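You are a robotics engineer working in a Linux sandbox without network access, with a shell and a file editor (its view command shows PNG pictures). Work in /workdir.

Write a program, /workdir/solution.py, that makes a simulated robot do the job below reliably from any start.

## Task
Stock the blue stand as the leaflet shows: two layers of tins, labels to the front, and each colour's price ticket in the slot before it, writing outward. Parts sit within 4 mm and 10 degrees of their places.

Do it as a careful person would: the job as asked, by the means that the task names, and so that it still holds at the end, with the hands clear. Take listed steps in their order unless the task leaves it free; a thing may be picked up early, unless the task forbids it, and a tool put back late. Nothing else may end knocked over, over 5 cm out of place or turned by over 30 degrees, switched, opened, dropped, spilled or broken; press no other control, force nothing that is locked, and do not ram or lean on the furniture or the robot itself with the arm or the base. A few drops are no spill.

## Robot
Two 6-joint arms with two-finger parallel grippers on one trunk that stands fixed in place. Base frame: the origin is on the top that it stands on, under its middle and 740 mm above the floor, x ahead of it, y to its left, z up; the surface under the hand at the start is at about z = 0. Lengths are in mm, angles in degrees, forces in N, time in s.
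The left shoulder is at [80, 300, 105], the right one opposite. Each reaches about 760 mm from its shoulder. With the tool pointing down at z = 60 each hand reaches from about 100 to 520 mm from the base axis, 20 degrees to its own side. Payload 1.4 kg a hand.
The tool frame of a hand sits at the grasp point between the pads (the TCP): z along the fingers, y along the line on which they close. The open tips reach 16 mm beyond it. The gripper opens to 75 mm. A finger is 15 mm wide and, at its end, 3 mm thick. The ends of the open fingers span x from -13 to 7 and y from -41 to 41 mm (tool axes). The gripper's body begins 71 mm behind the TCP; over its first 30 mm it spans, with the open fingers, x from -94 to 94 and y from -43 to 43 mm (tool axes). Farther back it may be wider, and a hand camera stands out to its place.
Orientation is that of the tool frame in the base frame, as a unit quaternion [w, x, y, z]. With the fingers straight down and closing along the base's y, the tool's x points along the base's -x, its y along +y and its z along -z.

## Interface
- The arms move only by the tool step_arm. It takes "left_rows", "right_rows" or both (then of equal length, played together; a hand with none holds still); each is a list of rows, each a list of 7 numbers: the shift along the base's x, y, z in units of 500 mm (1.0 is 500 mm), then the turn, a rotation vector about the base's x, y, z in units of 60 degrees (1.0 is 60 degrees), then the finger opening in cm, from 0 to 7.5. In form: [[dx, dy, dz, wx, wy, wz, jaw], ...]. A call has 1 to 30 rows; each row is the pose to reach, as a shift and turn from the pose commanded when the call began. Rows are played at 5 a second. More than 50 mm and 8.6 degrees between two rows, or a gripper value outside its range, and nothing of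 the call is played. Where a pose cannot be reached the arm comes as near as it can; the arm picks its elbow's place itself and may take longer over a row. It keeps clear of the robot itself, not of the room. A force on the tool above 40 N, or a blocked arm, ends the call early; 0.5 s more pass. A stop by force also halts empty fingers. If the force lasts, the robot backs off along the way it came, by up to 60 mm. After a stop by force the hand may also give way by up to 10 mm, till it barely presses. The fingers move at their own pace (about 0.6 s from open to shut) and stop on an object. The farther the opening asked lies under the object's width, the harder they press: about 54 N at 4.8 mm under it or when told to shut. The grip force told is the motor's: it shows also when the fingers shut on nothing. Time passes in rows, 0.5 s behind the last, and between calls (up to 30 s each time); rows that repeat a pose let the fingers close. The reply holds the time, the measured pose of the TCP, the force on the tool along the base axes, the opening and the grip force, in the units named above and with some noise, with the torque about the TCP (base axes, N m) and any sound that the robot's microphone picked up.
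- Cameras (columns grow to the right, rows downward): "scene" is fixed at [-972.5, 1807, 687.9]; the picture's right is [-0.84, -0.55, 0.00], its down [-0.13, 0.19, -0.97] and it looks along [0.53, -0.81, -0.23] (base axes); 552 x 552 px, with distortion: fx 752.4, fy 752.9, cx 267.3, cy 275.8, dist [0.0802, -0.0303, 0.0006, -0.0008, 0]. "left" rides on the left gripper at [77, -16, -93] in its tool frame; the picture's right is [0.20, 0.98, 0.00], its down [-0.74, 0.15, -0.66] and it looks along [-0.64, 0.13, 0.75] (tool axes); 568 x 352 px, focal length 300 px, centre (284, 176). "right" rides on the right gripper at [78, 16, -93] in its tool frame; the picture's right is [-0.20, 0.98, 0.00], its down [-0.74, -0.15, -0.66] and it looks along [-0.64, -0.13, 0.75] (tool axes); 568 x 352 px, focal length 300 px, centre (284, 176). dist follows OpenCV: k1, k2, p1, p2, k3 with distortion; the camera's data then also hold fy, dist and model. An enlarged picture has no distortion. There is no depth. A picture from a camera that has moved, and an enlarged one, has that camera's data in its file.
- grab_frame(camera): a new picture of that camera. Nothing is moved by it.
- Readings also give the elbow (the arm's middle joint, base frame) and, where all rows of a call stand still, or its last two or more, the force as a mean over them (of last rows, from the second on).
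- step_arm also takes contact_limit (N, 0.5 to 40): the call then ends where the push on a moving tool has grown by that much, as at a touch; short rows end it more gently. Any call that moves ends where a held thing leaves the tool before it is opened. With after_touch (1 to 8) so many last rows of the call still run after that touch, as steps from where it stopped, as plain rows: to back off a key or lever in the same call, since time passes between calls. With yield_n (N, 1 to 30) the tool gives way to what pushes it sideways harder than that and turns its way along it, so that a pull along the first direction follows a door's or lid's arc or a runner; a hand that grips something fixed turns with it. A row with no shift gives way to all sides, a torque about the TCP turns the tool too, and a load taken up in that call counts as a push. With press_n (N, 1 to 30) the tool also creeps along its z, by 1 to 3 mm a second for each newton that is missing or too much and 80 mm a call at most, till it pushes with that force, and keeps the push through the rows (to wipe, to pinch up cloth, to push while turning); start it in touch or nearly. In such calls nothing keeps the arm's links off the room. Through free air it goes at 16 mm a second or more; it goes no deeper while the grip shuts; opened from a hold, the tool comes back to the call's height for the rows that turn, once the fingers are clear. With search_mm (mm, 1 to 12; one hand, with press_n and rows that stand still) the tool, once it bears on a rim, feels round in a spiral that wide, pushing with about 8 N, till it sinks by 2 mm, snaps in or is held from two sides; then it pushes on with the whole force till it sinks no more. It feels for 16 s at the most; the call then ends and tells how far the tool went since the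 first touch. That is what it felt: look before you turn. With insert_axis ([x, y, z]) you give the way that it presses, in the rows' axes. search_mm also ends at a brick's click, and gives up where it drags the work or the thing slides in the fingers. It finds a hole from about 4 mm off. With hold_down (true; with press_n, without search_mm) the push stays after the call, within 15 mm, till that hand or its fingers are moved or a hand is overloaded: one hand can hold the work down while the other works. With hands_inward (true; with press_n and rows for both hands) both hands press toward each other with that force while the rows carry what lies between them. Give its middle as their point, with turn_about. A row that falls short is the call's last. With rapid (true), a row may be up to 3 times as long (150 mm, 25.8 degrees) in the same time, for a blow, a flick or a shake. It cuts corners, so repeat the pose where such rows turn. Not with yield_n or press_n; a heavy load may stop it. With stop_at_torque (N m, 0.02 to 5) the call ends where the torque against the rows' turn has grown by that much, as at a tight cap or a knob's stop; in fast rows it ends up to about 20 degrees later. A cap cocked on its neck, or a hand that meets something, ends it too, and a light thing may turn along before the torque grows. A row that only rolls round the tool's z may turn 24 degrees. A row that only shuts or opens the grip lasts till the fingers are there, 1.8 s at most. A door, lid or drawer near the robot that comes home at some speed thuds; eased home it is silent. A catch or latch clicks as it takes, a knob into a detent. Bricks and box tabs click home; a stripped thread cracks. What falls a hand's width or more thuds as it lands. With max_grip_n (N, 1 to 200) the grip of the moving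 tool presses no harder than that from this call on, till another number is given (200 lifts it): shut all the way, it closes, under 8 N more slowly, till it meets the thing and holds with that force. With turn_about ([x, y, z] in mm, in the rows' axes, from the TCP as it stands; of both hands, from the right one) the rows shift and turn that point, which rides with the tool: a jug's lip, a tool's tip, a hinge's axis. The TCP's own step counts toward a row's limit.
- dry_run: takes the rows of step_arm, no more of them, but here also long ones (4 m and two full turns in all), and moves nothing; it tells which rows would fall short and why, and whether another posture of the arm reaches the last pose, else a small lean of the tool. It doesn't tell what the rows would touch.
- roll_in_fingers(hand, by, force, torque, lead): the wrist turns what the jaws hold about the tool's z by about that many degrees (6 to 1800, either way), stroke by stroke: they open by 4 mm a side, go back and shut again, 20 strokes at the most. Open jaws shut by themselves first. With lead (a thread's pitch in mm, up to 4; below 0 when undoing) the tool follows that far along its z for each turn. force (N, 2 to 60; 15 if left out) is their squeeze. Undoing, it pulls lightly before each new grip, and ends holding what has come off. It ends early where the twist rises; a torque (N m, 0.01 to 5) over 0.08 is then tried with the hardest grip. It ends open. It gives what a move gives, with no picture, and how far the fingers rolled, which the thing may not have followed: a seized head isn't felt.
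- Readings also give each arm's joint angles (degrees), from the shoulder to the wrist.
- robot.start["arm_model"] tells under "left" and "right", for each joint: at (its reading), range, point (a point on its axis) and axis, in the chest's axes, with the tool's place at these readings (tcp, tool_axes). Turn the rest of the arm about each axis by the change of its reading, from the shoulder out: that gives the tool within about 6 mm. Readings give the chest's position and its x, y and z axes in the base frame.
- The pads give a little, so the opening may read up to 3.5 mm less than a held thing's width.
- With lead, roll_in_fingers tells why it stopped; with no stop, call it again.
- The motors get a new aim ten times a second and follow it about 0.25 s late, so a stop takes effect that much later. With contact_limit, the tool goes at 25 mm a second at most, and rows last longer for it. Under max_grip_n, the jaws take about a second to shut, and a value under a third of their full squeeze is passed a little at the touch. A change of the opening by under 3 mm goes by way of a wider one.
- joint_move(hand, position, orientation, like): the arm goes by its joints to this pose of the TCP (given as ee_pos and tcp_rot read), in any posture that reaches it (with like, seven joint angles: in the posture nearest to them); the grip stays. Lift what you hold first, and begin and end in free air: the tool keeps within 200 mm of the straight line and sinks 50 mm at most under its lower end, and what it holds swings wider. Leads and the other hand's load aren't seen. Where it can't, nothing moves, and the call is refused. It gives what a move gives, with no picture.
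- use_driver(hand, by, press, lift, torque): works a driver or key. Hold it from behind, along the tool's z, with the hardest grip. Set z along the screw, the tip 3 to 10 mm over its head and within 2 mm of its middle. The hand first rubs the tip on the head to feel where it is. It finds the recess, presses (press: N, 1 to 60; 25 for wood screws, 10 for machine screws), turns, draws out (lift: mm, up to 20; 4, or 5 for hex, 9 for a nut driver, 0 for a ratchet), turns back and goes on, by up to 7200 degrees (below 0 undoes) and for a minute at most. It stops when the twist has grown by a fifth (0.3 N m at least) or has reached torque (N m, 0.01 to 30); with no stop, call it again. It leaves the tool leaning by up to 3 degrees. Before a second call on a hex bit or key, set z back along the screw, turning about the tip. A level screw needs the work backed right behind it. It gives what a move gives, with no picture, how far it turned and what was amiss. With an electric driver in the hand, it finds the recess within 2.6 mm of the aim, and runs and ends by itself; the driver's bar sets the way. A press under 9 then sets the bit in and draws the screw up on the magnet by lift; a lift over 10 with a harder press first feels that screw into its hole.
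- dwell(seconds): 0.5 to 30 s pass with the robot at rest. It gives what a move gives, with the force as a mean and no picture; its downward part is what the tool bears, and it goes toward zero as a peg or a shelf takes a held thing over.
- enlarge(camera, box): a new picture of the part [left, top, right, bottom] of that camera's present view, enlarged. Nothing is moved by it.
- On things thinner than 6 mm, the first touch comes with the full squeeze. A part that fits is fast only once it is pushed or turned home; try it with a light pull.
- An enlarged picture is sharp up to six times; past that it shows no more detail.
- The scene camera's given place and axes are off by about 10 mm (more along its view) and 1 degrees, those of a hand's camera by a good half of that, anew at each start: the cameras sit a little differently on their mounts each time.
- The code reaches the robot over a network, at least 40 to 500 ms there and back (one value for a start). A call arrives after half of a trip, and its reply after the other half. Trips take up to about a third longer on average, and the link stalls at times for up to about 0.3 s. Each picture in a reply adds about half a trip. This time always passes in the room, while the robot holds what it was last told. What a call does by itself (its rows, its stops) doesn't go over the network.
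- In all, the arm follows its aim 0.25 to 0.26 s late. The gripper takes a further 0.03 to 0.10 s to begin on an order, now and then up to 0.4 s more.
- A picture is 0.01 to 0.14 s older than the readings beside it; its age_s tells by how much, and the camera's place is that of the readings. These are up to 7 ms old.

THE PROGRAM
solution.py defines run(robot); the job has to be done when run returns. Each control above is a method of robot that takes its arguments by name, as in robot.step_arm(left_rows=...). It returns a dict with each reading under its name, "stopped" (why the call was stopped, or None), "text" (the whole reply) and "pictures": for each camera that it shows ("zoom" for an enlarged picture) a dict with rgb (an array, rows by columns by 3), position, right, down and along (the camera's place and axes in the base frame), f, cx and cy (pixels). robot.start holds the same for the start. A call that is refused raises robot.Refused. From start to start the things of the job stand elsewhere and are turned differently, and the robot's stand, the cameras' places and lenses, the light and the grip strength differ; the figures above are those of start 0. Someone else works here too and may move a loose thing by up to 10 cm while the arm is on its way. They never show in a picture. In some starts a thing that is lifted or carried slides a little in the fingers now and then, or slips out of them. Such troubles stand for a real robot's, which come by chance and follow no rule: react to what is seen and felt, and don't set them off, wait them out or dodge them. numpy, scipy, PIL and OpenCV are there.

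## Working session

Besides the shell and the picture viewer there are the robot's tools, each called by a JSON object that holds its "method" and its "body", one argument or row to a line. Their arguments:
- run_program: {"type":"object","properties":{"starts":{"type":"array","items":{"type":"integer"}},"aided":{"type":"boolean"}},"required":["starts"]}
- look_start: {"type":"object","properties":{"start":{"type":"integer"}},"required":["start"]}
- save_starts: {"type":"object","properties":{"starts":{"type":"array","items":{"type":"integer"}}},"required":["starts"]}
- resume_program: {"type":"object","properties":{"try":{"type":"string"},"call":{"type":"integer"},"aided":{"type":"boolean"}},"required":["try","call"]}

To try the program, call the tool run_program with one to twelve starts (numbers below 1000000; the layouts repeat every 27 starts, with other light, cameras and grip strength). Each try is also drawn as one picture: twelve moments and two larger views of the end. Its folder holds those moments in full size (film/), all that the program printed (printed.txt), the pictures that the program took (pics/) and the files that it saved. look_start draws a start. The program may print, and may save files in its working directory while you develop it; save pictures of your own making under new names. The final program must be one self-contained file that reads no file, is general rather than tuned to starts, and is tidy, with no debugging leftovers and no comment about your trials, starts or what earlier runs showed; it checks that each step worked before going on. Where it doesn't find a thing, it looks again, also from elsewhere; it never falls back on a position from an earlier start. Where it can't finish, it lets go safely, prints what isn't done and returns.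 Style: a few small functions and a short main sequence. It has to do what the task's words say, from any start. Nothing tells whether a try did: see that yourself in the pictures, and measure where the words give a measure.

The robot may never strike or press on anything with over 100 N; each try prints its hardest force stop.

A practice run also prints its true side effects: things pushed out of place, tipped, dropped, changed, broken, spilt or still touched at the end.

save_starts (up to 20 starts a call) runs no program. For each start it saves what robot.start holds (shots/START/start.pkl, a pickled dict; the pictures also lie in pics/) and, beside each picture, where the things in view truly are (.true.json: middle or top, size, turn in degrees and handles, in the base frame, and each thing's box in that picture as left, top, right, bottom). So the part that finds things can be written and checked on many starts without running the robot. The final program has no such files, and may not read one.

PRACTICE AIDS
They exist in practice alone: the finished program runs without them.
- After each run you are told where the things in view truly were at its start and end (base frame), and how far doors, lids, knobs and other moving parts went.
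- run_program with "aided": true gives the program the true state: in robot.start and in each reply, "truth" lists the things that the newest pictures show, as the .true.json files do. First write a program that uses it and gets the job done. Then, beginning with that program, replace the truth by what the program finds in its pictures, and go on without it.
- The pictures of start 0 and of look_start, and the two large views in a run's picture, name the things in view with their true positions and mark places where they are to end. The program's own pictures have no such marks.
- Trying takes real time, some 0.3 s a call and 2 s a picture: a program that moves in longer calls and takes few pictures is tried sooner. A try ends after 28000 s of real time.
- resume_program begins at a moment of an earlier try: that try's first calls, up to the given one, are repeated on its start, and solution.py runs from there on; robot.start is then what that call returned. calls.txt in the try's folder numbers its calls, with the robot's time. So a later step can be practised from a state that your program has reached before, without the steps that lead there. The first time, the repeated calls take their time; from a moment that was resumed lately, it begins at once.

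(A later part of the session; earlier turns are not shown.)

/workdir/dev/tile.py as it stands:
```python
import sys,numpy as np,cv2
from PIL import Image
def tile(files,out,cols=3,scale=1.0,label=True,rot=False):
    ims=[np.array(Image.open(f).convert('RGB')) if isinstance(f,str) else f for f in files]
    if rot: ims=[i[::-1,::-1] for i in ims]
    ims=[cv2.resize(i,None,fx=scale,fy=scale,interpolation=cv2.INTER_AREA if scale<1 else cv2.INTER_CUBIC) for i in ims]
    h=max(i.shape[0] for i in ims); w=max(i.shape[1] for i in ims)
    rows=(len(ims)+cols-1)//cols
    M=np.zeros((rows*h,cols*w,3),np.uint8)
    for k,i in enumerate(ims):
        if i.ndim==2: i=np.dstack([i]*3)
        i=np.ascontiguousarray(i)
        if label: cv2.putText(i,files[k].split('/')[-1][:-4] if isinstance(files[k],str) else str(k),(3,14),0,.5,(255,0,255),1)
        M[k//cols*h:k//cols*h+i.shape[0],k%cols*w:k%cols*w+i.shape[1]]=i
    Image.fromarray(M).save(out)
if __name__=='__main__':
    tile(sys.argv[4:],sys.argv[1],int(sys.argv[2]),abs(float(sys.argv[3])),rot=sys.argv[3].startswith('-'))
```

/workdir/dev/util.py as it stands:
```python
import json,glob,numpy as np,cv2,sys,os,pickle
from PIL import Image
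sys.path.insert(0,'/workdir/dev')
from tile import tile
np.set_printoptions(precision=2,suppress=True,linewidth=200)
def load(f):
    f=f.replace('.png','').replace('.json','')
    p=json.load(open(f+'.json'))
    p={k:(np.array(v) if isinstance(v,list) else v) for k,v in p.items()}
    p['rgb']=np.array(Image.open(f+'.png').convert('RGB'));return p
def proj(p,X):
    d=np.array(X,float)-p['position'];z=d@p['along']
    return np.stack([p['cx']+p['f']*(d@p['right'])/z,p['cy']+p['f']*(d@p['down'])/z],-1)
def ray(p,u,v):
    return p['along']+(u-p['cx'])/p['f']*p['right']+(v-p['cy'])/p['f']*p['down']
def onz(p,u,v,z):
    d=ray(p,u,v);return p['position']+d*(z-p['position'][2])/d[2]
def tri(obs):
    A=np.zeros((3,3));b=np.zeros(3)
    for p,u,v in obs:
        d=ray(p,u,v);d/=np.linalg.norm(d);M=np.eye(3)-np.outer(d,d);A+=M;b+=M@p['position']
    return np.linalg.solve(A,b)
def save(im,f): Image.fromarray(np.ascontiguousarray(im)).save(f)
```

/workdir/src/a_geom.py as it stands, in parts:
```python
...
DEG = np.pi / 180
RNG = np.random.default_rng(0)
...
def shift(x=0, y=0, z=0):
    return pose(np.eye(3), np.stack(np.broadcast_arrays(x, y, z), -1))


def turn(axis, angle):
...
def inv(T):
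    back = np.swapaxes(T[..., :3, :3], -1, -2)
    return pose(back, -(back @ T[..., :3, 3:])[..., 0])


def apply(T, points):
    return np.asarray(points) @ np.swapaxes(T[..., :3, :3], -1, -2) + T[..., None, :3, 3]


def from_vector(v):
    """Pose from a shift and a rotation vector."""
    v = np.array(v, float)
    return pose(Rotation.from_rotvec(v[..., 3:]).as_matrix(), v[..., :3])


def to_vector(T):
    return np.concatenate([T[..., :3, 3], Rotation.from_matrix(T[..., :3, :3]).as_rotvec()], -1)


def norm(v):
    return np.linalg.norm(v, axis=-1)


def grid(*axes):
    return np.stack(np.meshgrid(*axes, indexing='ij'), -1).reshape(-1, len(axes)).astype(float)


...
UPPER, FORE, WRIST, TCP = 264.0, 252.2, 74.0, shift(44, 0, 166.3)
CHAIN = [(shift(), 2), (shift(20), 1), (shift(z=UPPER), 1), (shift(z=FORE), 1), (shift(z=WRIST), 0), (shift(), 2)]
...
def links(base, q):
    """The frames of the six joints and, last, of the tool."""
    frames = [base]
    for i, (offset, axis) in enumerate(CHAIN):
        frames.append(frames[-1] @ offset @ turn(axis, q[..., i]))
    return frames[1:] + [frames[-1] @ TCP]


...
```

View /workdir/dev/a.png

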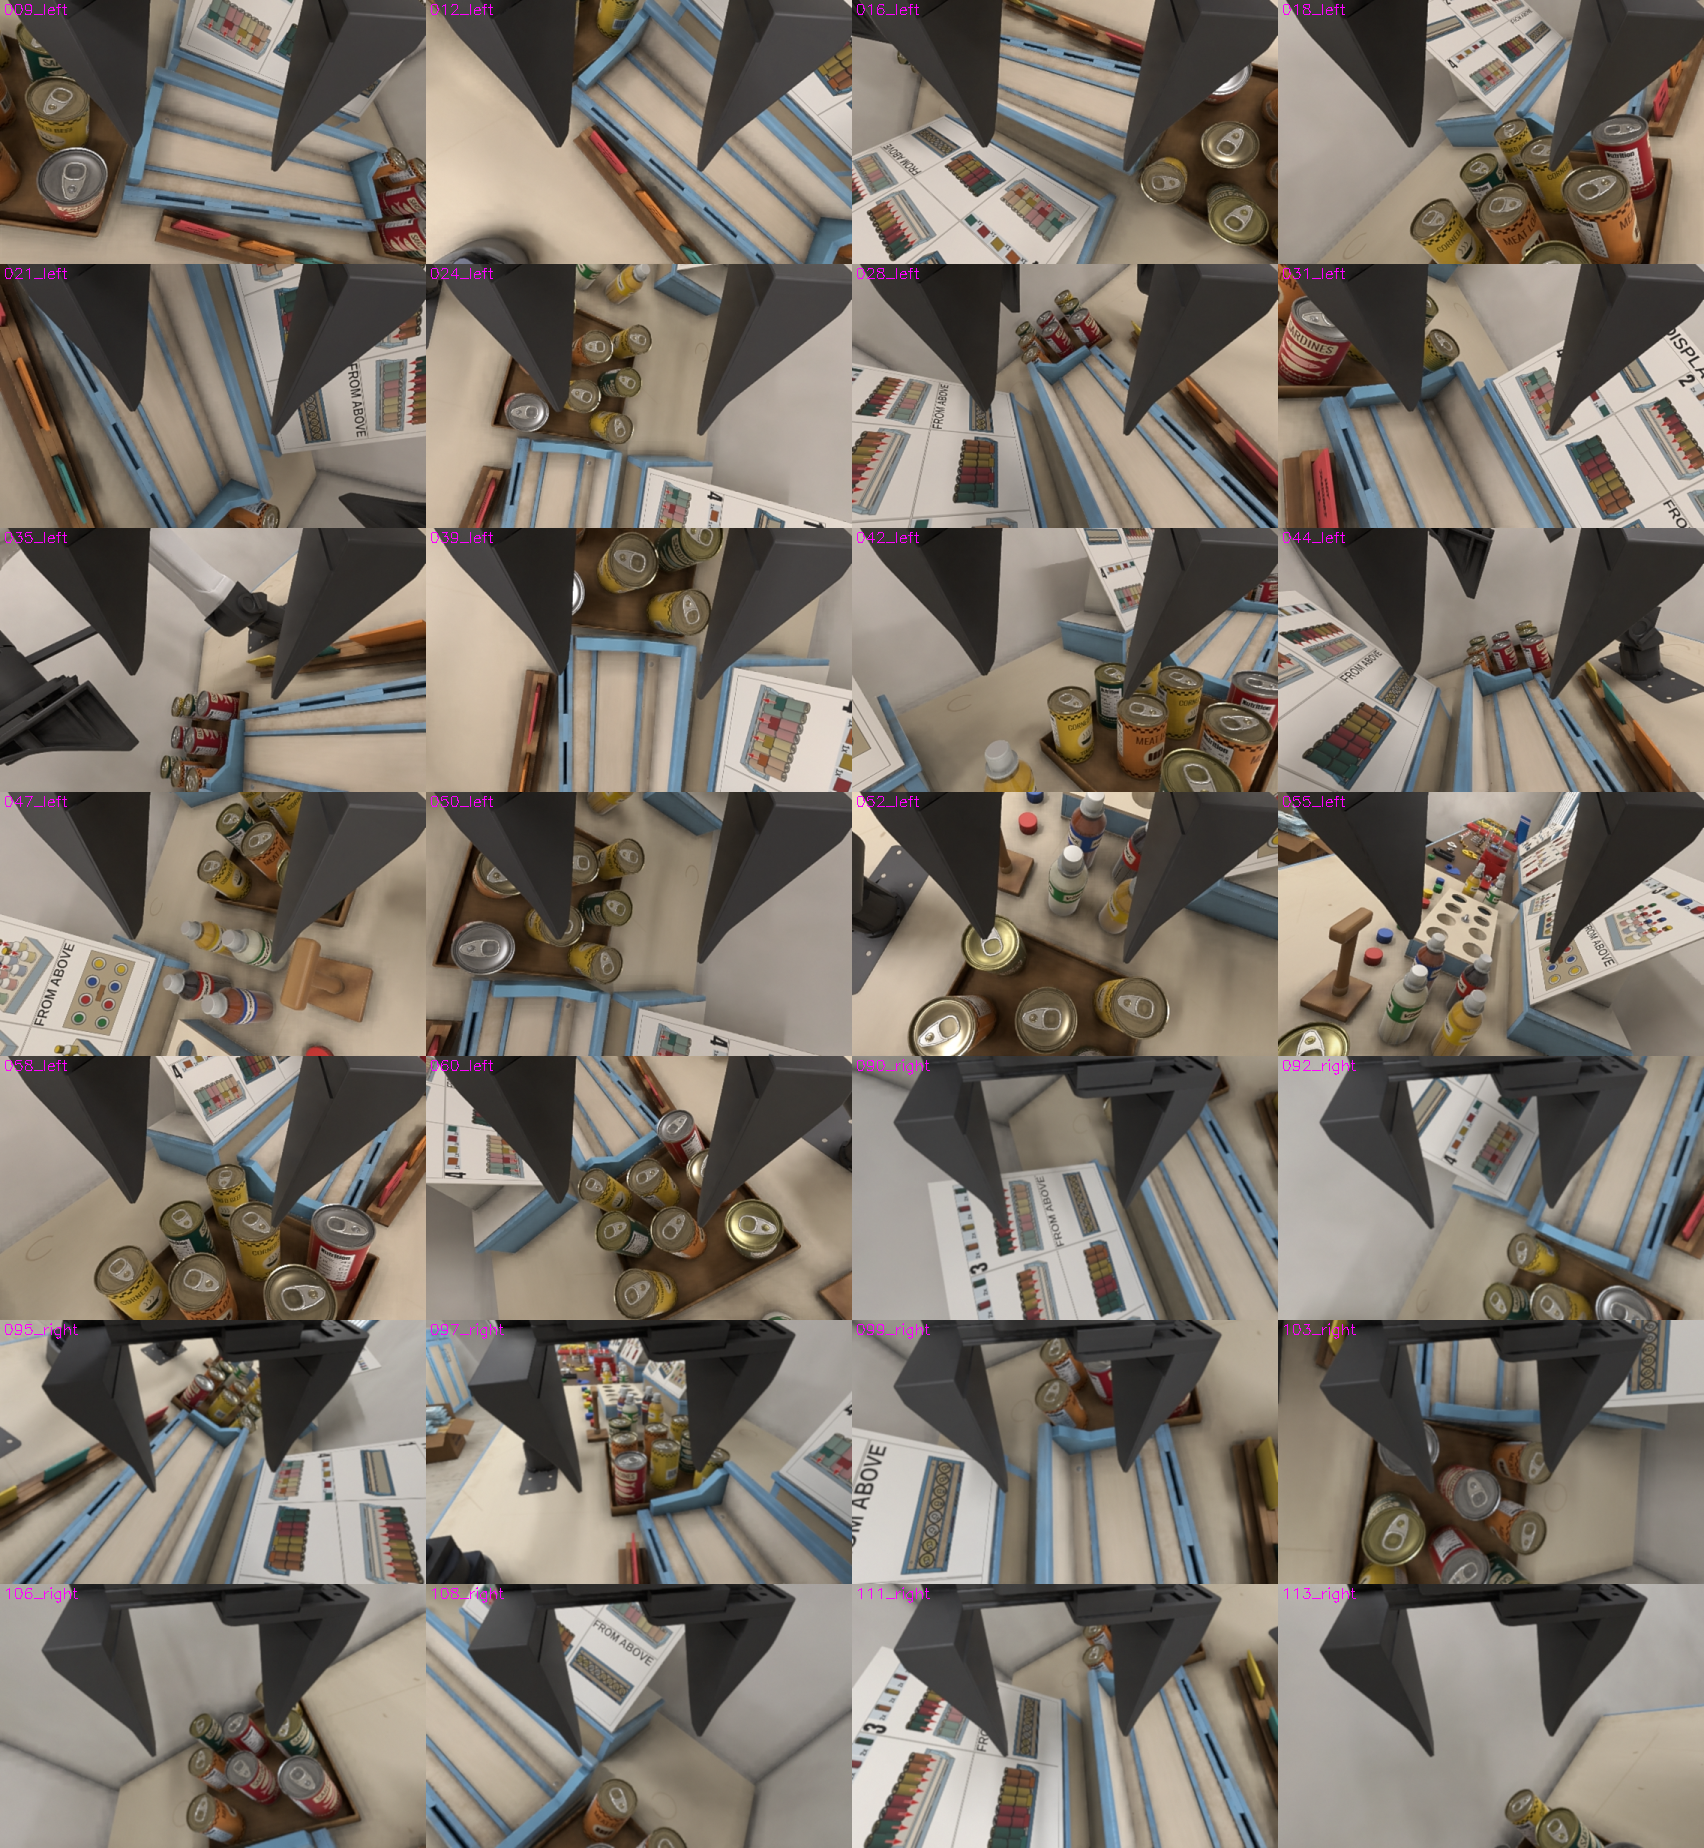

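```bash
cd /workdir; cat > src/b_vision.py <<'E'

# ---------------------------------------------------------------- solids (convex, as rows of planes)

def box(low, high):
    return grid(*zip(low, high))


def hull(points):
    return np.unique(ConvexHull(points).equations.round(7), axis=0)


def placed(T, solid):
    return solid @ inv(T)


def distance(solids, points):
    """From each point to the nearest solid; a little short near corners."""
    flat = np.c_[points.reshape(-1, 3), np.ones(points.size // 3)].T.astype(np.float32)
    return np.min([(s.astype(np.float32) @ flat).max(0) for s in solids], 0).reshape(points.shape[:-1])


def first_hit(solids, rays):
    """How far rays from the origin get, in multiples of their length."""
    nearest = np.full(rays.shape[:-1], np.inf)
    for s in solids:
        slope = rays @ s[:, :3].T + 1e-12
        t = -s[:, 3] / slope
        enter, leave = np.where(slope < 0, t, 0).max(-1), np.where(slope > 0, t, np.inf).min(-1)
        nearest = np.where(enter < leave, np.minimum(enter, nearest), nearest)
    return nearest


def outline(corners, step):
    """Points along a closed polygon and the direction at each, as rows of six."""
    rows = []
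    for a, b in zip(corners, np.roll(corners, -1, 0)):
        n = int(norm(b - a) / step) + 1
        rows += [np.r_[a + (b - a) * (k + .5) / n, (b - a) / norm(b - a)] for k in range(n) if norm(b - a) > 2]
    return np.array(rows).reshape(-1, 6)


# ---------------------------------------------------------------- fitting models to pictures

class Picture:
    def __init__(self, data):
        self.rgb = np.array(data['rgb'], np.float32)
        self.rgb *= 170 / np.percentile(self.rgb[::4, ::4].mean(-1), 90)
        self.f, self.centre = data['f'], np.array([data['cx'], data['cy']]) - .5
        self.size = np.array(self.rgb.shape[1::-1])

    def pixels(self, points):
        return points[..., :2] / np.maximum(points[..., 2:], 1) * self.f + self.centre

    def rays(self, pixels):
        return np.concatenate([(pixels - self.centre) / self.f, np.ones_like(pixels[..., :1])], -1)

    def inside(self, pixels, rim=2):
        return ((pixels >= rim) & (pixels <= self.size - 1 - rim)).all(-1)

    def across(self, M, edges):
        """Where edge points of a model at pose M show, and the unit normals there."""
        at = self.pixels(apply(M, edges[:, :3]))
        along = self.pixels(apply(M, edges[:, :3] + .5 * edges[:, 3:6])) - at
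        return at, along[:, ::-1] * [1, -1] / (norm(along)[:, None] + 1e-9)

    def unhidden(self, points, solids, rim):
        """Which points (camera frame) show, with that many pixels to spare."""
        at = self.pixels(points)
        around = at + rim * np.array([[[1, 0]], [[-1, 0]], [[0, 1]], [[0, -1]]])
        return self.inside(at) & (points[:, 2] > 20) & (first_hit(solids, self.rays(around)) > points[:, 2]).all(0)


def sample(image, pixels):
    flat = pixels.reshape(-1, pixels.shape[-2], 2).astype(np.float32)
    values = cv2.remap(image, flat, None, cv2.INTER_LINEAR, borderMode=cv2.BORDER_REPLICATE)
    return values.reshape(pixels.shape[:-1] + image.shape[2:])


def search(score, covariance, rounds, count=800):
    """Cross-entropy search for the small move with the best score(moves, round, mean)."""
    mean, spread, weight = np.zeros(6), covariance, np.linalg.inv(covariance)
    for k in range(rounds):
        moves = RNG.multivariate_normal(mean, spread, count if k else 5 * count)
        scores = score(moves, k, mean) - .003 * (moves @ weight * moves).sum(1)
        best = moves[np.argsort(-scores)[:25]]
        mean, spread = best.mean(0), 1.3 * np.cov(best.T) + .03 * spread
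    return mean


def find_edges(picture, M, edges, reach):
    """Look along each edge's normal for its step. Rows: point, direction, colour weights (0: any step)."""
    at, normal = picture.across(M, edges)
    steps = np.arange(-reach - 3, reach + 3.1, .5)
    line = at[:, None] + steps[:, None] * normal[:, None]
    colours = sum(sample(picture.rgb, line + k * normal[:, None, ::-1] * [1, -1]) for k in (-.8, 0, .8)) / 3
    slope = 2 * gaussian_filter1d(colours, 1.4, axis=1, order=1)
    strength = np.where(edges[:, 6:].any(1)[:, None], (slope * edges[:, None, 6:]).sum(-1), .6 * norm(slope))
    peak = (strength > np.roll(strength, 1, 1)) & (strength >= np.roll(strength, -1, 1)) & (strength > 3)
    peak &= picture.inside(line, 1) & (abs(steps) <= reach)
    row, k = np.arange(len(at)), (peak * np.minimum(strength, 20) * (1 - .5 * abs(steps) / reach)).argmax(1)
    a, b, c = (strength[row, k + i] for i in (-1, 0, 1))
    offset = steps[k] + .25 * (a - c) / np.minimum(a - 2 * b + c, -1e-6)
    return peak[row, k], at + normal * offset[:, None], normal


def refine(picture, M, edges_at, prior, covariance, reaches):
    """Fit the pose M to a model's edges. Gives the pose, what the picture tells of it, and which edges fit."""
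    weight = np.linalg.inv(covariance)
    for reach in reaches:
        edges = edges_at(M)
        if len(edges) < 10:
            return M, np.zeros((6, 6)), np.zeros(1, bool)
        found, target, normal = find_edges(picture, M, edges, reach)
        for _ in range(3):
            points = apply(M, edges[:, :3])
            error = ((target - picture.pixels(points)) * normal).sum(1)
            push = np.c_[normal, -(normal * points[:, :2]).sum(1) / points[:, 2]] * picture.f / points[:, 2:] @ M[:3, :3]
            J = np.c_[push, np.cross(edges[:, :3], push)]
            trust = found / (1 + (4 * error / reach) ** 2)
            information = J.T * trust @ J
            gradient = J.T @ (trust * error) - weight @ to_vector(inv(prior) @ M)
            M = M @ from_vector(np.linalg.solve(information + weight, gradient))
    return M, information, found & (abs(error) < .8)


def spread(*deviations):
    """Covariance of a pose from its deviations: three in mm, three in degrees."""
    return np.diag((np.array(deviations) * np.repeat([1, DEG], 3)) ** 2)


def silhouette(picture, M, solids, edges, colour):
    """Those edges that bound the solids in the picture, with the step expected there."""
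    solids = [placed(M, s) for s in solids]
    at, normal = picture.across(M, edges)
    hits = first_hit(solids, picture.rays(at + np.array([1.5, -1.5, .1, -.1])[:, None, None] * normal))
    depth, clear = apply(M, edges[:, :3])[:, 2], np.isinf(hits)
    keep = (clear[0] != clear[1]) & (clear[2] | clear[3]) & (abs(hits[:2].min(0) - depth) < .06 * depth)
    return np.c_[edges, np.outer(np.where(clear[0], -1, 1), colour)][keep]


# ---------------------------------------------------------------- the stand (x toward its back, y along the row)

FLOOR, RAIL_TOP, SLOT_X, WALL_Y = 18, 20.5, -72.3, 226.3
BLUE, DARK = np.array([-1, 0, 1]), -np.ones(3) / 3
SIDE_WALL = ([(-59.9, 18), (-59.9, 40.3), (20.8, 48.8), (64.6, 48.8), (64.6, 18)],
             [(20.8, 48.8), (51, 84.1), (64.6, 84.1), (64.6, 48.8)])
BLUE_PRISMS = [  # profile in x and z, from y, to y
    ([(-81.3, 0), (-81.3, RAIL_TOP), (-63.1, RAIL_TOP), (-63.1, 18)], -242, 242),
    ([(-38.1, 18), (-38.1, 21), (-33, 21), (-30, 18)], -WALL_Y, WALL_Y),
    ([(38.4, 18), (38.4, 22), (33, 22), (30, 18)], -WALL_Y, WALL_Y),
    ([(61.8, 85.5), (60.6, 86.7), (60.6, 96.8), (61.8, 98), (74, 98), (75.2, 96.8), (75.2, 85.5)], -240.8, 240.8),
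] + [(profile, s * WALL_Y, s * 241.6) for profile in SIDE_WALL for s in (1, -1)]
BLUE_ENDS = [[np.array([(x, y, z) for x, z in profile]) for y in span] for profile, *span in BLUE_PRISMS]
BLUE_SOLIDS = [hull(np.vstack(ends)) for ends in BLUE_ENDS]
BLUE_EDGES = np.vstack([outline(end, 6) for ends in BLUE_ENDS for end in ends]
                       + [np.split(outline(np.array(pair), 8), 2)[0] for ends in BLUE_ENDS for pair in zip(*ends)])
SLOT_YS = (168, 56, -56, -168)
SLOT = box((-2.2, -34.75, 0), (2.2, 34.75, 0))[[0, 2, 6, 4]]
SLOT_EDGES = np.vstack([np.vstack([outline(c, 10), outline(c[:2], 99)[:0]] + [outline(c, 1.5)[i] for i in ([47, 48, 49], [-1, -2, -3])])
                        for c in (SLOT + [SLOT_X, y, RAIL_TOP] for y in SLOT_YS)])
STAND_PATCHES = np.vstack([np.c_[grid([x], np.linspace(-215, 215, 15), [z]), [w] * 15] for x, z, w in (
    (-78, 20, 2), (-66, 20, 1), (-50, 18, -2), (-35, 21, 1), (-18, 18, -1), (18, 18, -1), (35, 21, 1), (50, 18, -1),
    (68, 98, 2), (-95, 0, -2))] + [np.c_[grid(np.linspace(-55, 15, 6), [y, -y], [z]), [w] * 12] for y, z, w in (
        (234, 44, 4), (200, 18, -2), (265, 30, -2))])


def stand_edges(picture, M, blockers):
    slots = np.c_[SLOT_EDGES, np.tile(DARK, (len(SLOT_EDGES), 1))]
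    slots = slots[picture.unhidden(apply(M, slots[:, :3] + [0, 0, 1]), [placed(M, s) for s in BLUE_SOLIDS[3:]], 0)]
    edges = BLUE_EDGES[picture.inside(picture.pixels(apply(M, BLUE_EDGES[:, :3])))]
    edges = np.vstack([silhouette(picture, M, BLUE_SOLIDS, edges, BLUE), slots])
    return edges[picture.unhidden(apply(M, edges[:, :3]), blockers, 4)]


def fit_stand(picture, M, covariance, blockers):
    """The stand's pose in the camera frame, from a guess that is about as far off as the covariance says."""
    prior, probes = M, apply(M @ from_vector(RNG.multivariate_normal(np.zeros(6), covariance, 30)), STAND_PATCHES[:, :3])
    seen = picture.inside(picture.pixels(probes.mean(0))) & (probes[..., 2].min(0) > 20)
    doubt = np.median(norm(picture.pixels(probes).std(0))[seen]) if seen.any() else 0
    if doubt > 3:
        blueness = picture.rgb @ BLUE / (picture.rgb.sum(-1) + 60)
        blue = np.clip((blueness - np.percentile(blueness, 30) - .09) * 25, 0, 1).astype(np.float32)
        blurs = np.geomspace(min(doubt / 3, 9), 1.2, 10)

        def score(moves, k, mean):
            at = picture.pixels(apply(M @ from_vector(moves), STAND_PATCHES[:, :3]))
            return sample(cv2.GaussianBlur(blue, (0, 0), blurs[k]), at) * picture.inside(at) @ STAND_PATCHES[:, 3] / 100
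        M = M @ from_vector(search(score, covariance, len(blurs)))
    return refine(picture, M, lambda M: stand_edges(picture, M, blockers), prior, covariance, (8, 5, 3, 2, 2))
E
cat > dev/lib.py <<'E'
import sys;sys.path.insert(0,'/workdir/dev')
from util import *
import time
for f in sorted(glob.glob('/workdir/src/[a-b]_*.py')): exec(compile(open(f).read(),f,'exec'))
def fingers(gap):
    v = np.vstack([box((-11, 0, 15), (5, 3, 16)), box((-88, 0, -80), (14, 22, -62))]) + [0, gap / 2, 0]
    return [v, v * [1, -1, 1]]
BASE={'left':shift(60,300,105),'right':shift(60,-300,105)}
def draw(pic,M,edges,ok=None,k=2,im=None):
    if im is None: im=cv2.resize(pic.rgb.clip(0,255).astype(np.uint8),None,fx=k,fy=k,interpolation=cv2.INTER_CUBIC)
    for i,u in enumerate(pic.pixels(apply(M,edges[:,:3]))):
        if abs(u).max()<3000: cv2.circle(im,tuple(np.round(((u+.5)*k-.5)*8).astype(int)),8,(0,255,0) if ok is None or len(ok)!=len(edges) or ok[i] else (255,0,0),-1,cv2.LINE_AA,3)
    return im
E
cat > dev/t4.py <<'E'
from lib import *
def cam(e,x):
    F=links(BASE[e['arm']],e['q']+x[...,:6]);return F[-1]@e['mount']@from_vector(x[...,6:12])
def rel(e,x):
    k=4+12*(e['arm']=='right')
    return inv(cam(e,x[...,k:k+12]))@shift(x[...,0],x[...,1],x[...,2])@turn(2,x[...,3])
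x0=np.r_[305,-50,0,0,np.zeros(24)];s0=np.r_[40,80,1,4*DEG,np.tile(np.r_[[2.2*DEG]*6,[5]*3,[.7*DEG]*3],2)]
RE=spread(.7,.7,.7,.25,.25,.25)
def jac(e,x,M):
    V=to_vector(inv(M)@rel(e,x+np.vstack([0*s0,np.diag(s0)*1e-4])));return V[0],(V[1:]-V[0]).T*1e4
def lever(M):
    A=to_vector(inv(M)@from_vector(np.eye(6)*1e-5)@M).T*1e5;return A@RE@A.T
out={}
for d in sys.argv[1:]:
    L=pickle.load(open(d+'/log.pkl','rb'));x=x0.copy();P=np.eye(28);obs=[];ims=[]
    for e in L:
        t=time.time();pic=Picture(e['pic']);M=rel(e,x);_,J=jac(e,x,M);cov=J@P@J.T+lever(M)
        k=4+12*(e['arm']=='right');mt=e['mount']@from_vector(x[k+6:k+12])
        bl=[placed(inv(mt),hull(f)) for f in fingers(e['gap'])]
        M1,H,ok=fit_stand(pic,M,cov,bl);dv=to_vector(inv(M)@M1)
        good=ok.sum()>50 and ok.mean()>.55
        if good:
            W=np.linalg.inv(np.linalg.inv(H+np.linalg.inv(cov)*1e-3)*4+lever(M1));obs.append((e,M1,W));e['M']=M1;e['H']=H
            for it in range(3):
                A=np.eye(28);b=-(x-x0)/s0
                for ee,Mo,Wo in obs:
                    r,J=jac(ee,x,Mo);w=1/(1+r@Wo@r/20);A+=w*J.T@Wo@J;b-=w*J.T@Wo@r
                P=np.linalg.inv(A);x=x+P@b*s0
        print(e['tag'][0],e['arm'][0],len(ok),'%.2f'%ok.mean(),int(good),'chi %.0f'%(dv@np.linalg.solve(cov,dv)),'%.1fs'%(time.time()-t),end=' | ')
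        ims.append(draw(pic,M1,stand_edges(pic,M1,bl),ok,1))
    print('\n',d,x[:3],x[3]/DEG,x[4:10]/DEG,x[10:13],x[13:16]/DEG,x[16:22]/DEG,x[22:25],x[25:]/DEG)
    pickle.dump((x,[{k:v for k,v in e.items() if k!='pic'} for e in L]),open(d+'/cal.pkl','wb'))
tile(ims[:12]+ims[18:24],'dev/a.png',3,rot=True)
E
python3 dev/t4.py runs/009_start0 runs/009_start2
```

```text
s l 668 0.86 1 chi 1 0.5s | s l 542 0.85 1 chi 3 0.4s | s l 395 0.87 1 chi 2 0.5s | s l 322 0.89 1 chi 2 0.3s | s l 392 0.88 1 chi 2 0.4s | s l 322 0.89 1 chi 5 0.5s | s l 368 0.83 1 chi 3 0.5s | s l 565 0.84 1 chi 1 0.2s | s l 143 0.78 1 chi 3 0.4s | s l 236 0.91 1 chi 2 0.1s | s l 330 0.82 1 chi 1 0.4s | s l 220 0.89 1 chi 1 0.1s | t l 46 0.54 0 chi 5 0.0s | t l 282 0.87 1 chi 1 0.1s | t l 1 0.00 0 chi 0 0.3s | t l 1 0.00 0 chi 0 0.0s | t l 484 0.92 1 chi 1 0.1s | t l 336 0.84 1 chi 0 0.1s | s r 472 0.85 1 chi 5 0.4s | s r 447 0.87 1 chi 5 0.4s | s r 484 0.93 1 chi 1 0.4s | s r 466 0.83 1 chi 2 0.4s | s r 389 0.83 1 chi 1 0.4s | s r 359 0.82 1 chi 4 0.5s | s r 250 0.94 1 chi 2 0.2s | s r 379 0.79 1 chi 4 0.6s | s r 315 0.86 1 chi 2 0.1s | s r 343 0.90 1 chi 4 0.1s | s r 92 1.00 1 chi 3 0.3s | s r 363 0.89 1 chi 2 0.1s | t r 149 0.93 1 chi 1 0.1s | t r 49 0.49 0 chi 7 0.3s | t r 104 0.88 1 chi 1 0.5s | t r 1 0.00 0 chi 0 0.0s | t r 280 0.88 1 chi 1 0.6s | t r 1 0.00 0 chi 0 0.0s | 
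 runs/009_start0 [310.21 -59.06   0.05] -1.1721011300237985 [-0.92  0.39 -0.21 -1.18  0.45 -3.72] [-0.81  5.01 -5.72] [-0.65  0.34 -0.16] [-0.95  0.32  0.06  1.25  1.3  -4.86] [-3.51  0.73 -2.83] [-0.52  0.2  -0.29]
s l 666 0.85 1 chi 2 0.5s | s l 585 0.86 1 chi 3 0.4s | s l 337 0.79 1 chi 9 0.4s | s l 137 0.62 1 chi 1 0.4s | s l 463 0.88 1 chi 6 0.4s | s l 227 0.75 1 chi 9 0.3s | s l 469 0.85 1 chi 11 0.1s | s l 253 0.89 1 chi 2 0.4s | s l 287 0.80 1 chi 6 0.4s | s l 322 0.80 1 chi 2 0.2s | s l 340 0.71 1 chi 1 0.6s | s l 377 0.85 1 chi 1 0.2s | t l 1 0.00 0 chi 0 0.0s | t l 169 0.70 1 chi 1 0.1s | t l 1 0.00 0 chi 0 0.0s | t l 1 0.00 0 chi 0 0.0s | t l 167 0.58 1 chi 2 0.6s | t l 364 0.72 1 chi 0 0.2s | s r 508 0.75 1 chi 6 0.6s | s r 392 0.83 1 chi 1 0.5s | s r 483 0.73 1 chi 6 0.5s | s r 324 0.81 1 chi 9 0.5s | s r 513 0.89 1 chi 3 0.6s | s r 218 0.78 1 chi 2 0.5s | s r 345 0.82 1 chi 1 0.2s | s r 286 0.71 1 chi 2 0.2s | s r 312 0.77 1 chi 2 0.6s | s r 331 0.77 1 chi 3 0.4s | s r 509 0.83 1 chi 0 0.2s | s r 253 0.88 1 chi 1 0.2s | t r 248 0.79 1 chi 3 0.2s | t r 147 0.57 1 chi 4 0.2s | t r 31 0.97 0 chi 1 0.0s | t r 262 0.81 1 chi 3 0.5s | t r 349 0.77 1 chi 0 0.2s | t r 1 0.00 0 chi 0 0.0s | 
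 runs/009_start2 [ 301.02 -149.42    0.15] 0.07074193717837739 [0.3  0.37 0.81 1.92 0.18 0.47] [-5.86 -0.37  4.78] [-0.22  0.06  0.43] [ 0.15 -0.42  0.63  2.08  0.47  0.87] [  1.5    1.62 -15.35] [-0.51 -0.17 -0.15]
```

View /workdir/dev/a.png

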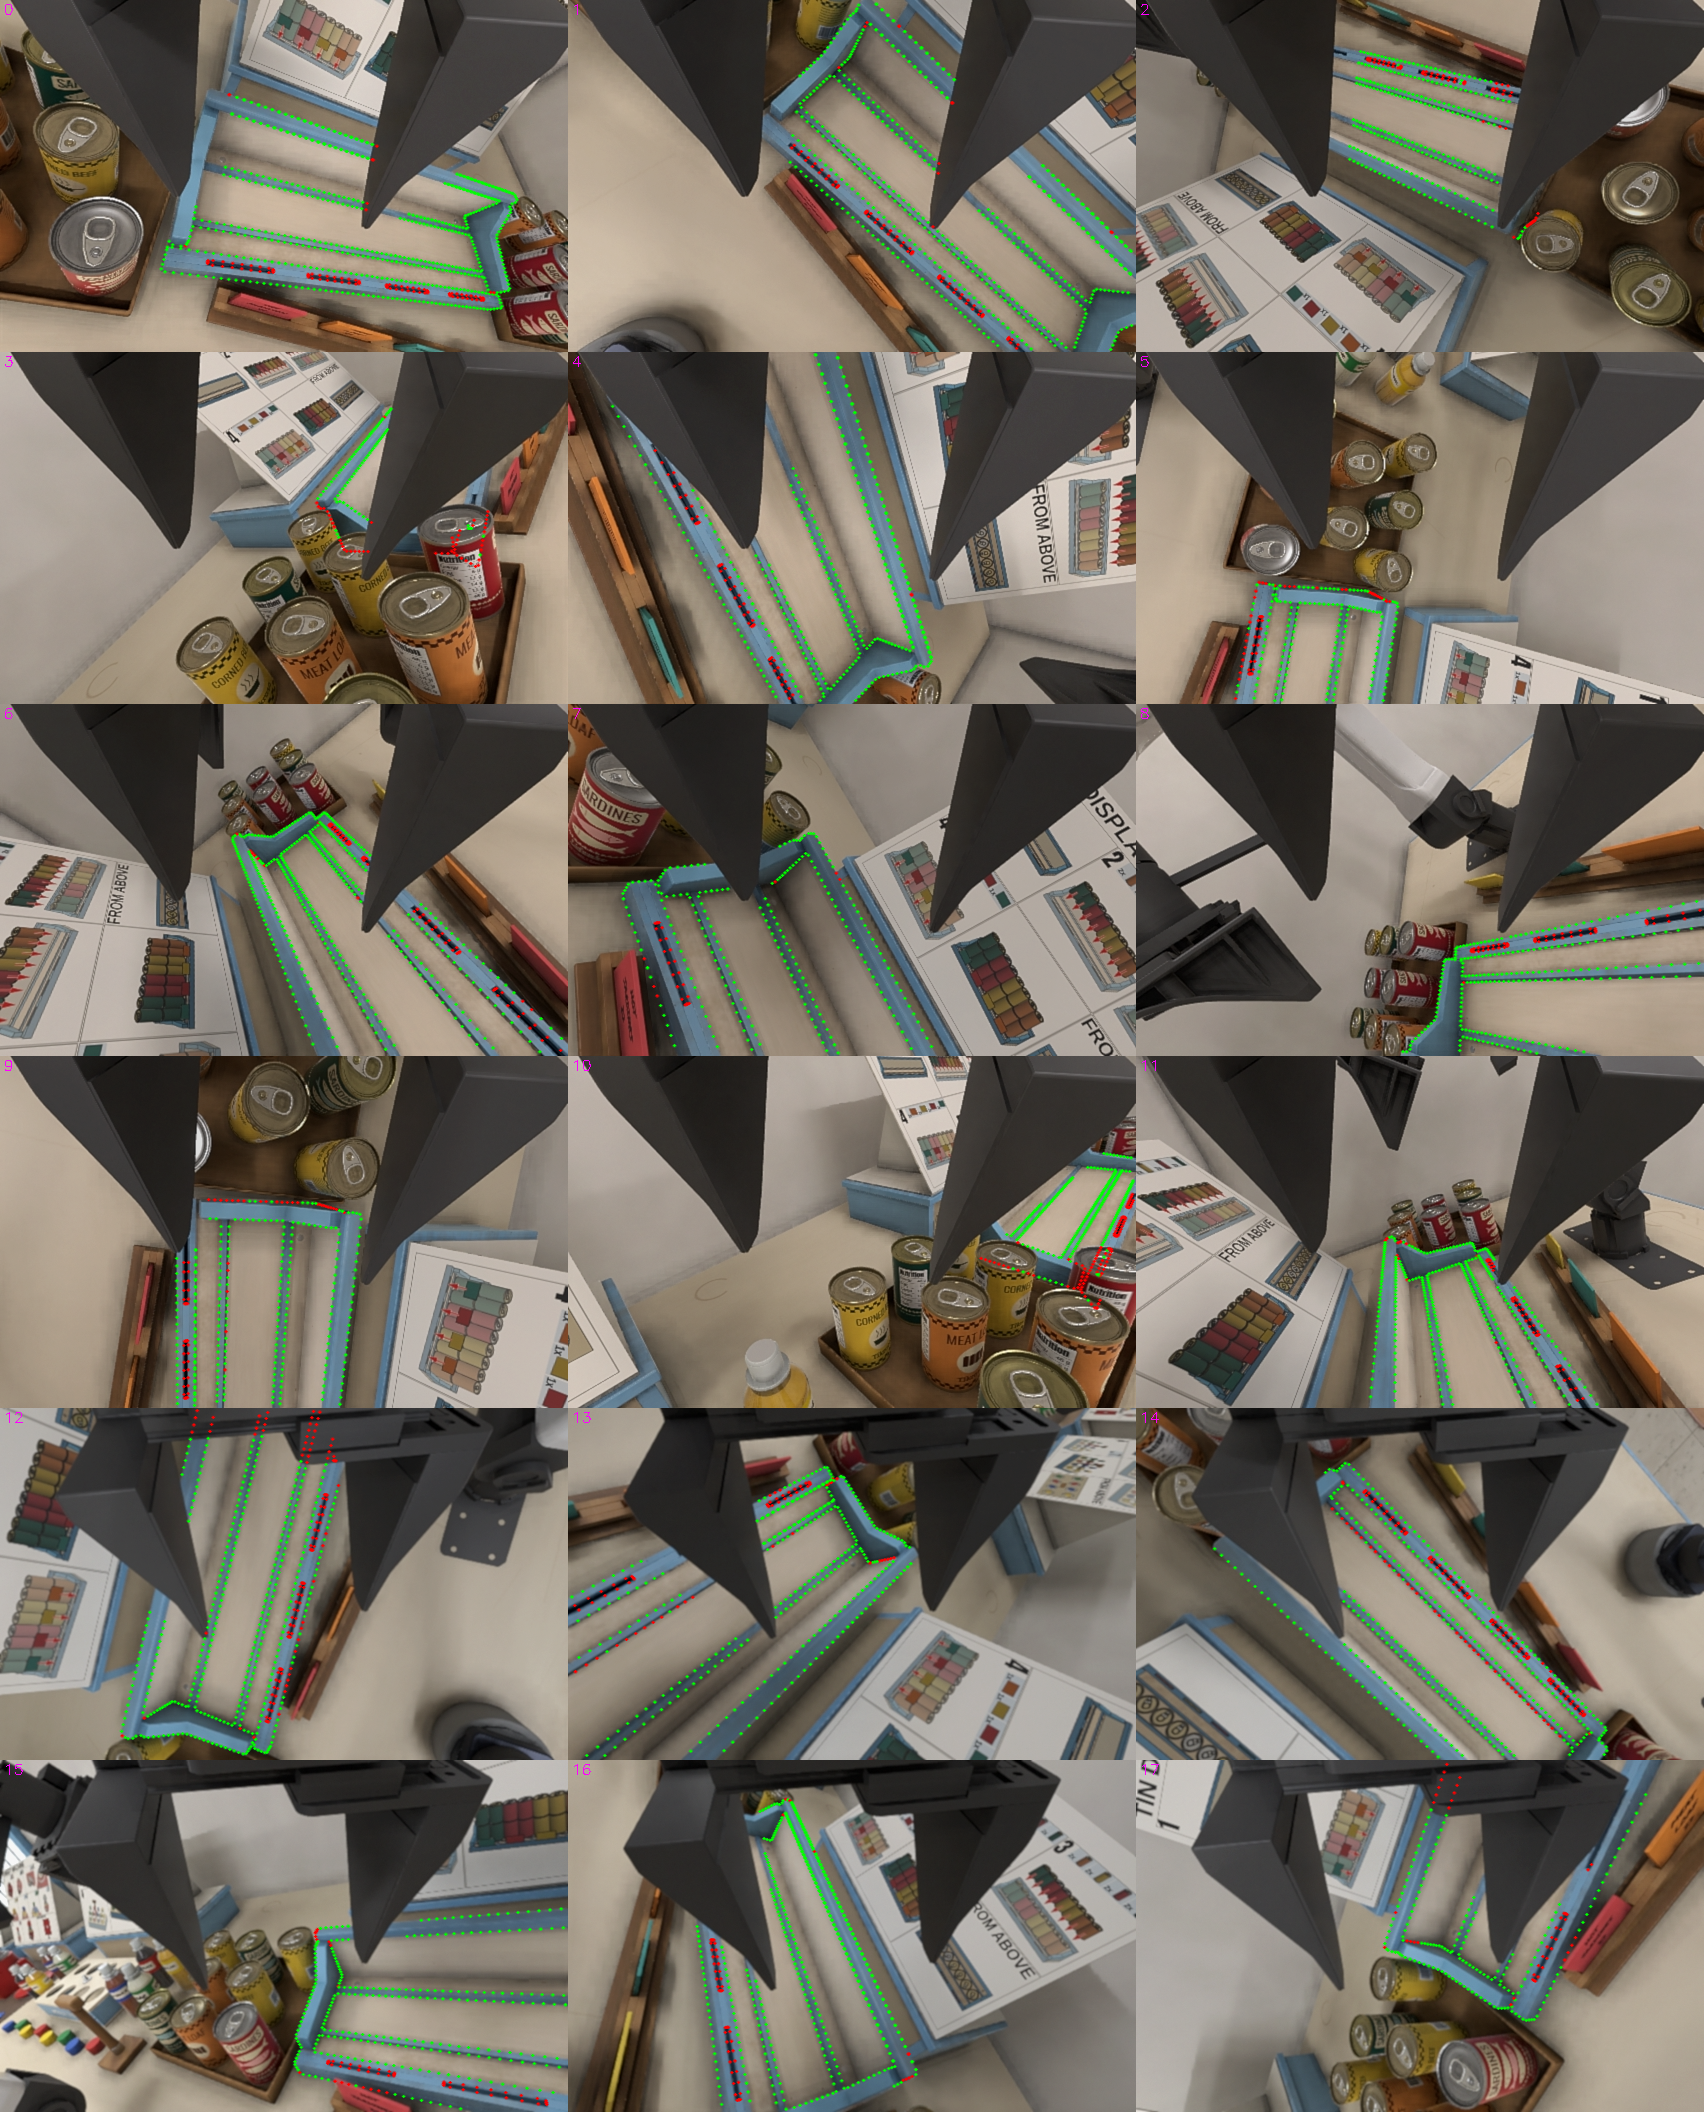

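```bash
cd /workdir; sed -i 's/SLOT = box((-2.2, -34.75, 0), (2.2, 34.75, 0))\[\[0, 2, 6, 4\]\]/SLOT = box((-2.2, -34.75, 0), (2.2, 34.75, 0))[[6, 4, 0, 2]][::-1][[1, 0, 3, 2]]/' src/b_vision.py
python3 - <<'E'
import re
s=open('/workdir/src/b_vision.py').read()
a=s.index('SLOT = box');b=s.index('STAND_PATCHES =')
s=s[:a]+'''SLOT_EDGES = np.vstack([  # the dark openings, with extra points at their short ends
    np.vstack([outline(corners, 10)] + [outline(corners[i:i + 2], 1.5)[:3] for i in (0, 2)])
    for corners in (np.array([(-2.2, -34.75, 0), (2.2, -34.75, 0), (2.2, 34.75, 0), (-2.2, 34.75, 0)])
                    + (SLOT_X, y, RAIL_TOP) for y in SLOT_YS)])
'''+s[b:]
open('/workdir/src/b_vision.py','w').write(s)
E
export OMP_NUM_THREADS=1; (python3 dev/t4.py runs/009_start{0,2,6,9,14} > dev/o1.txt &  python3 dev/t4.py runs/009_start{16,18,21,24} > dev/o2.txt; wait); cat dev/o1.txt dev/o2.txt | grep runs; cat dev/o1.txt dev/o2.txt | tr '|' '\n' | awk '$3>60 && ($4<0.7 || $7>15)' | tr '\n' '|'
```

```text
 runs/009_start0 [309.93 -59.07   0.18] -1.1849046623226924 [-0.92  0.41 -0.28 -1.1   0.48 -3.73] [-0.85  5.01 -5.52] [-0.65  0.35 -0.15] [-0.97  0.23  0.14  1.24  1.29 -4.87] [-3.49  0.95 -2.96] [-0.5   0.19 -0.3 ]
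 runs/009_start2 [ 301.22 -149.82    0.48] 0.14349584881613547 [0.43 0.25 0.62 2.24 0.24 0.44] [-6.31 -1.84  5.69] [-0.33  0.08  0.46] [ 0.1  -0.24  0.55  2.05  0.44  0.79] [  1.61   1.59 -15.74] [-0.54 -0.21 -0.2 ]
 runs/009_start6 [ 313.43 -144.12   -0.09] 0.9401428936004367 [ 0.46  0.59 -0.04  1.17 -2.12  3.18] [ 0.29  2.47 -0.45] [-0.19 -0.3   0.14] [ 0.97  0.77 -0.45 -1.24 -0.47 -0.76] [ 3.28 -6.48 -2.83] [-0.28  0.08 -0.24]
 runs/009_start9 [ 319.67 -149.28    0.04] 0.6265805205881241 [ 1.19  0.86 -0.25 -0.74  1.01 -0.67] [-3.63 -2.55 -3.9 ] [-0.67 -0.34 -0.17] [ 0.55  0.34 -0.57 -1.97  0.09 -2.88] [ 2.35 -2.46 -7.24] [-0.57  0.35 -0.23]
 runs/009_start14 [307.64 -43.17  -0.2 ] 1.4288260590721635 [ 0.66  0.73  0.03  2.57 -3.18 -1.03] [-3.2  -5.25  5.51] [-0.16  0.26  0.26] [ 2.41  0.35 -0.47 -0.55  2.31 -1.98] [-3.08  1.22 -2.12] [ 0.22 -0.33 -0.39]
 runs/009_start16 [ 322.49 -141.24   -0.37] 1.7673296697550576 [ 1.46  0.37  0.11  0.29 -1.93  0.07] [-4.36 -0.93 -9.35] [-0.17  0.05  0.33] [ 2.41  0.42 -0.51 -3.67  1.92  0.56] [ 1.97 -3.08  1.92] [0.24 0.23 0.16]
 runs/009_start18 [ 318.37 -109.31    0.  ] -2.4960337845076936 [-2.63  0.55 -0.12 -6.5  -0.05  1.18] [ 2.08  2.18 -3.06] [ 0.16 -0.12 -0.06] [-3.41  0.63  0.22  0.23 -1.77  2.61] [ 5.52  0.54 -9.96] [ 0.41 -0.03 -0.01]
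 runs/009_start21 [296.09 -46.95   0.67] 0.7433749328333881 [ 0.99  0.69  0.43  4.79 -1.06 -1.52] [2.83 0.76 8.45] [-0.56  0.08 -0.32] [ 0.97  0.18 -0.11  3.06  1.46 -0.53] [-4.26 -1.21 -2.24] [-0.25 -0.16  0.02]
 runs/009_start24 [ 305.69 -161.81    0.54] -1.970171138653051 [-1.39  0.72 -0.05 -2.52  1.72 -2.34] [-2.4  -2.23 -4.14] [-0.09 -0.15 -0.29] [-1.92  0.36  0.53  1.99  1.23 -2.31] [ 1.4  -6.97  0.27] [-0.62  0.08 -0.34]
 s l 151 0.53 0 chi 1 0.5s | t r 147 0.63 1 chi 6 0.2s | runs/009_start2 [ 301.22 -149.82    0.48] 0.14349584881613547 [0.43 0.25 0.62 2.24 0.24 0.44] [-6.31 -1.84  5.69] [-0.33  0.08  0.46] [ 0.1  -0.24  0.55  2.05  0.44  0.79] [  1.61   1.59 -15.74] [-0.54 -0.21 -0.2 ]| runs/009_start6 [ 313.43 -144.12   -0.09] 0.9401428936004367 [ 0.46  0.59 -0.04  1.17 -2.12  3.18] [ 0.29  2.47 -0.45] [-0.19 -0.3   0.14] [ 0.97  0.77 -0.45 -1.24 -0.47 -0.76] [ 3.28 -6.48 -2.83] [-0.28  0.08 -0.24]| runs/009_start9 [ 319.67 -149.28    0.04] 0.6265805205881241 [ 1.19  0.86 -0.25 -0.74  1.01 -0.67] [-3.63 -2.55 -3.9 ] [-0.67 -0.34 -0.17] [ 0.55  0.34 -0.57 -1.97  0.09 -2.88] [ 2.35 -2.46 -7.24] [-0.57  0.35 -0.23]| s l 95 0.68 1 chi 1 0.5s | runs/009_start16 [ 322.49 -141.24   -0.37] 1.7673296697550576 [ 1.46  0.37  0.11  0.29 -1.93  0.07] [-4.36 -0.93 -9.35] [-0.17  0.05  0.33] [ 2.41  0.42 -0.51 -3.67  1.92  0.56] [ 1.97 -3.08  1.92] [0.24 0.23 0.16]| s r 336 0.90 1 chi 20 0.5s | s r 186 0.97 1 chi 22 0.2s | t r 95 0.84 1 chi 19 0.1s | runs/009_start18 [ 318.37 -109.31    0.  ] -2.4960337845076936 [-2.63  0.55 -0.12 -6.5  -0.05  1.18] [ 2.08  2.18 -3.06] [ 0.16 -0.12 -0.06] [-3.41  0.63  0.22  0.23 -1.77  2.61] [ 5.52  0.54 -9.96] [ 0.41 -0.03 -0.01]| runs/009_start24 [ 305.69 -161.81    0.54] -1.970171138653051 [-1.39  0.72 -0.05 -2.52  1.72 -2.34] [-2.4  -2.23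 -4.14] [-0.09 -0.15 -0.29] [-1.92  0.36  0.53  1.99  1.23 -2.31] [ 1.4  -6.97  0.27] [-0.62  0.08 -0.34]|
```

```bash
cd /workdir; cat > dev/t5.py <<'E'
from lib import *
from scipy.optimize import least_squares
def chain(base,q,dl):
    F=[base]
    for i,(o,a) in enumerate(CHAIN): F.append(F[-1]@o@dl[i]@turn(a,q[...,i]))
    return F[-1]@TCP
def torque(base,q):
    F=links(base,q);G=apply(F[-1],[[-44,0,-110]])[:,0]
    return np.stack([(np.cross(G-f[:,:3,3],[0,0,-1])*f[:,:3,a]).sum(1) for f,(o,a) in zip(F,CHAIN)],1)
SIG=dict(off=np.r_[[3*DEG]*6],mount=np.r_[[6]*3,[.7*DEG]*3],flex=np.r_[1,[1*DEG/300]*2,[1*DEG/150]*3],play=np.full(6,.4*DEG),dirn=np.full(6,.3*DEG),
  lens=np.full(3,2.),tilt=np.full(2,.5*DEG),gain=np.full(6,.01),sin=np.full(12,.5*DEG),f=np.full(1,.01),skew=np.full(10,.3*DEG))
def fit(L,use,verbose=False):
    base=BASE[L[0]['arm']];q=np.array([e['q'] for e in L]);tq=torque(base,q);dirn=np.sign(np.array([e['aim']-e['q'] for e in L]));M=np.array([e['M'] for e in L])
    Ws=[]
    for e in L:
        A=to_vector(inv(e['M'])@from_vector(np.eye(6)*1e-5)@e['M']).T*1e5
        Hc=A.T@e['H']@A;Ws.append(np.linalg.cholesky(np.linalg.inv(np.linalg.inv(Hc+1e-6*np.eye(6))*2+spread(.2,.2,.2,.05,.05,.05))).T)
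    Ws=np.array(Ws);sig=np.concatenate([[50,50,.5,.05]]+[SIG[k] for k in use])
    def parts(z):
        z=z*sig;p={k:0*v for k,v in SIG.items()};i=4
        for k in use: p[k]=z[i:i+len(SIG[k])];i+=len(SIG[k])
        return z[:4],p
    def res(z):
        s,p=parts(z);qq=q+p['off']+p['flex']*tq+p['play']*np.tanh(tq/3)+p['dirn']*dirn+p['gain']*(q-q.mean(0))+p['sin'][:6]*np.sin(q)+p['sin'][6:]*np.cos(q)
        dl=[turn(0,p['tilt'][0])@turn(1,p['tilt'][1]),shift()]+[shift(z=l) for l in p['lens']]+[shift()]
        for i in range(1,6):
            a=CHAIN[i][1];dl[i]=dl[i]@turn((a+1)%3,p['skew'][2*i-2])@turn((a+2)%3,p['skew'][2*i-1])
        C=chain(base,qq,dl)@L[0]['mount']@from_vector(p['mount'])
        return to_vector(inv(C)@shift(305+s[0],-80+s[1],s[2])@turn(2,s[3])@inv(M))
    r=least_squares(lambda z:np.r_[(Ws@res(z)[...,None]).ravel(),z],np.zeros(len(sig)),method='lm')
    e=res(r.x);ev=2*r.cost+np.linalg.slogdet(r.jac.T@r.jac)[1]
    return ev,np.sqrt((e**2).mean(0))/np.r_[1,1,1,[DEG]*3],parts(r.x),2*r.cost/len(L)/6
D=[]
for d in sorted(glob.glob('runs/009*/cal.pkl')):
    x,L=pickle.load(open(d,'rb'))
    for a in ('left','right'): D.append([e for e in L if e['arm']==a and 'M' in e and e['tag']=='stand'])
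if __name__=='__main__':
  b=['off','mount']
  for use in eval(sys.argv[1]):
    R=[fit(L,b+use) for L in D];print(use,'ev %.1f chi %.2f'%(np.mean([r[0] for r in R]),np.mean([r[3] for r in R])),np.median([r[1] for r in R],0))
    for k in use:
        v=np.array([r[2][1][k]/SIG[k] for r in R]);print('   ',k,'mean',v.mean(0),'sd',v.std(0))
E
python3 dev/t5.py "[[],['flex'],['play'],['dirn'],['lens'],['tilt'],['gain'],['sin'],['skew']]"
```

```text
[] ev 273.6 chi 2.30 [1.92 1.87 1.02 0.34 0.31 0.23]
['flex'] ev 245.7 chi 1.72 [1.42 1.55 0.84 0.25 0.24 0.17]
    flex mean [0.   0.5  0.65 0.11 0.77 0.  ] sd [0.   0.22 0.42 0.26 0.4  0.  ]
['play'] ev 274.6 chi 2.24 [1.92 1.9  1.05 0.34 0.31 0.23]
    play mean [0.   0.02 0.   0.   0.1  0.  ] sd [0.   0.01 0.01 0.12 0.11 0.  ]
['dirn'] ev 267.3 chi 1.78 [1.73 1.79 1.08 0.3  0.28 0.23]
    dirn mean [-0.07  0.25  0.02 -0.08 -0.07 -0.14] sd [0.18 0.32 0.18 0.18 0.15 0.19]
['lens'] ev 270.9 chi 2.15 [1.92 1.82 1.01 0.32 0.32 0.23]
    lens mean [-0.23  0.25 -0.53] sd [0.39 0.41 0.49]
['tilt'] ev 233.1 chi 1.64 [1.2  1.17 0.95 0.2  0.19 0.15]
    tilt mean [ 0.04 -0.97] sd [0.51 0.45]
['gain'] ev 260.3 chi 1.76 [1.5  1.78 0.95 0.27 0.27 0.2 ]
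    gain mean [-0.03  0.6   0.04 -0.6  -0.4  -0.05] sd [0.16 0.54 0.25 0.31 0.37 0.05]
['sin'] ev 250.1 chi 1.51 [1.56 1.67 0.88 0.26 0.25 0.18]
    sin mean [-0.14  0.42  0.07 -0.38 -0.46 -0.09  0.01  1.27  0.02  0.72  0.01 -0.1 ] sd [0.38 0.42 0.83 0.8  0.44 0.1  0.47 1.18 0.24 0.56 0.83 0.26]
['skew'] ev 255.1 chi 1.78 [1.56 1.57 0.98 0.27 0.27 0.18]
    skew mean [ 0.02 -0.1  -0.19 -0.38  0.03 -0.1  -1.1   0.09  0.    0.03] sd [0.21 0.71 1.47 0.39 0.54 0.63 0.71 0.63 0.05 0.23]
```

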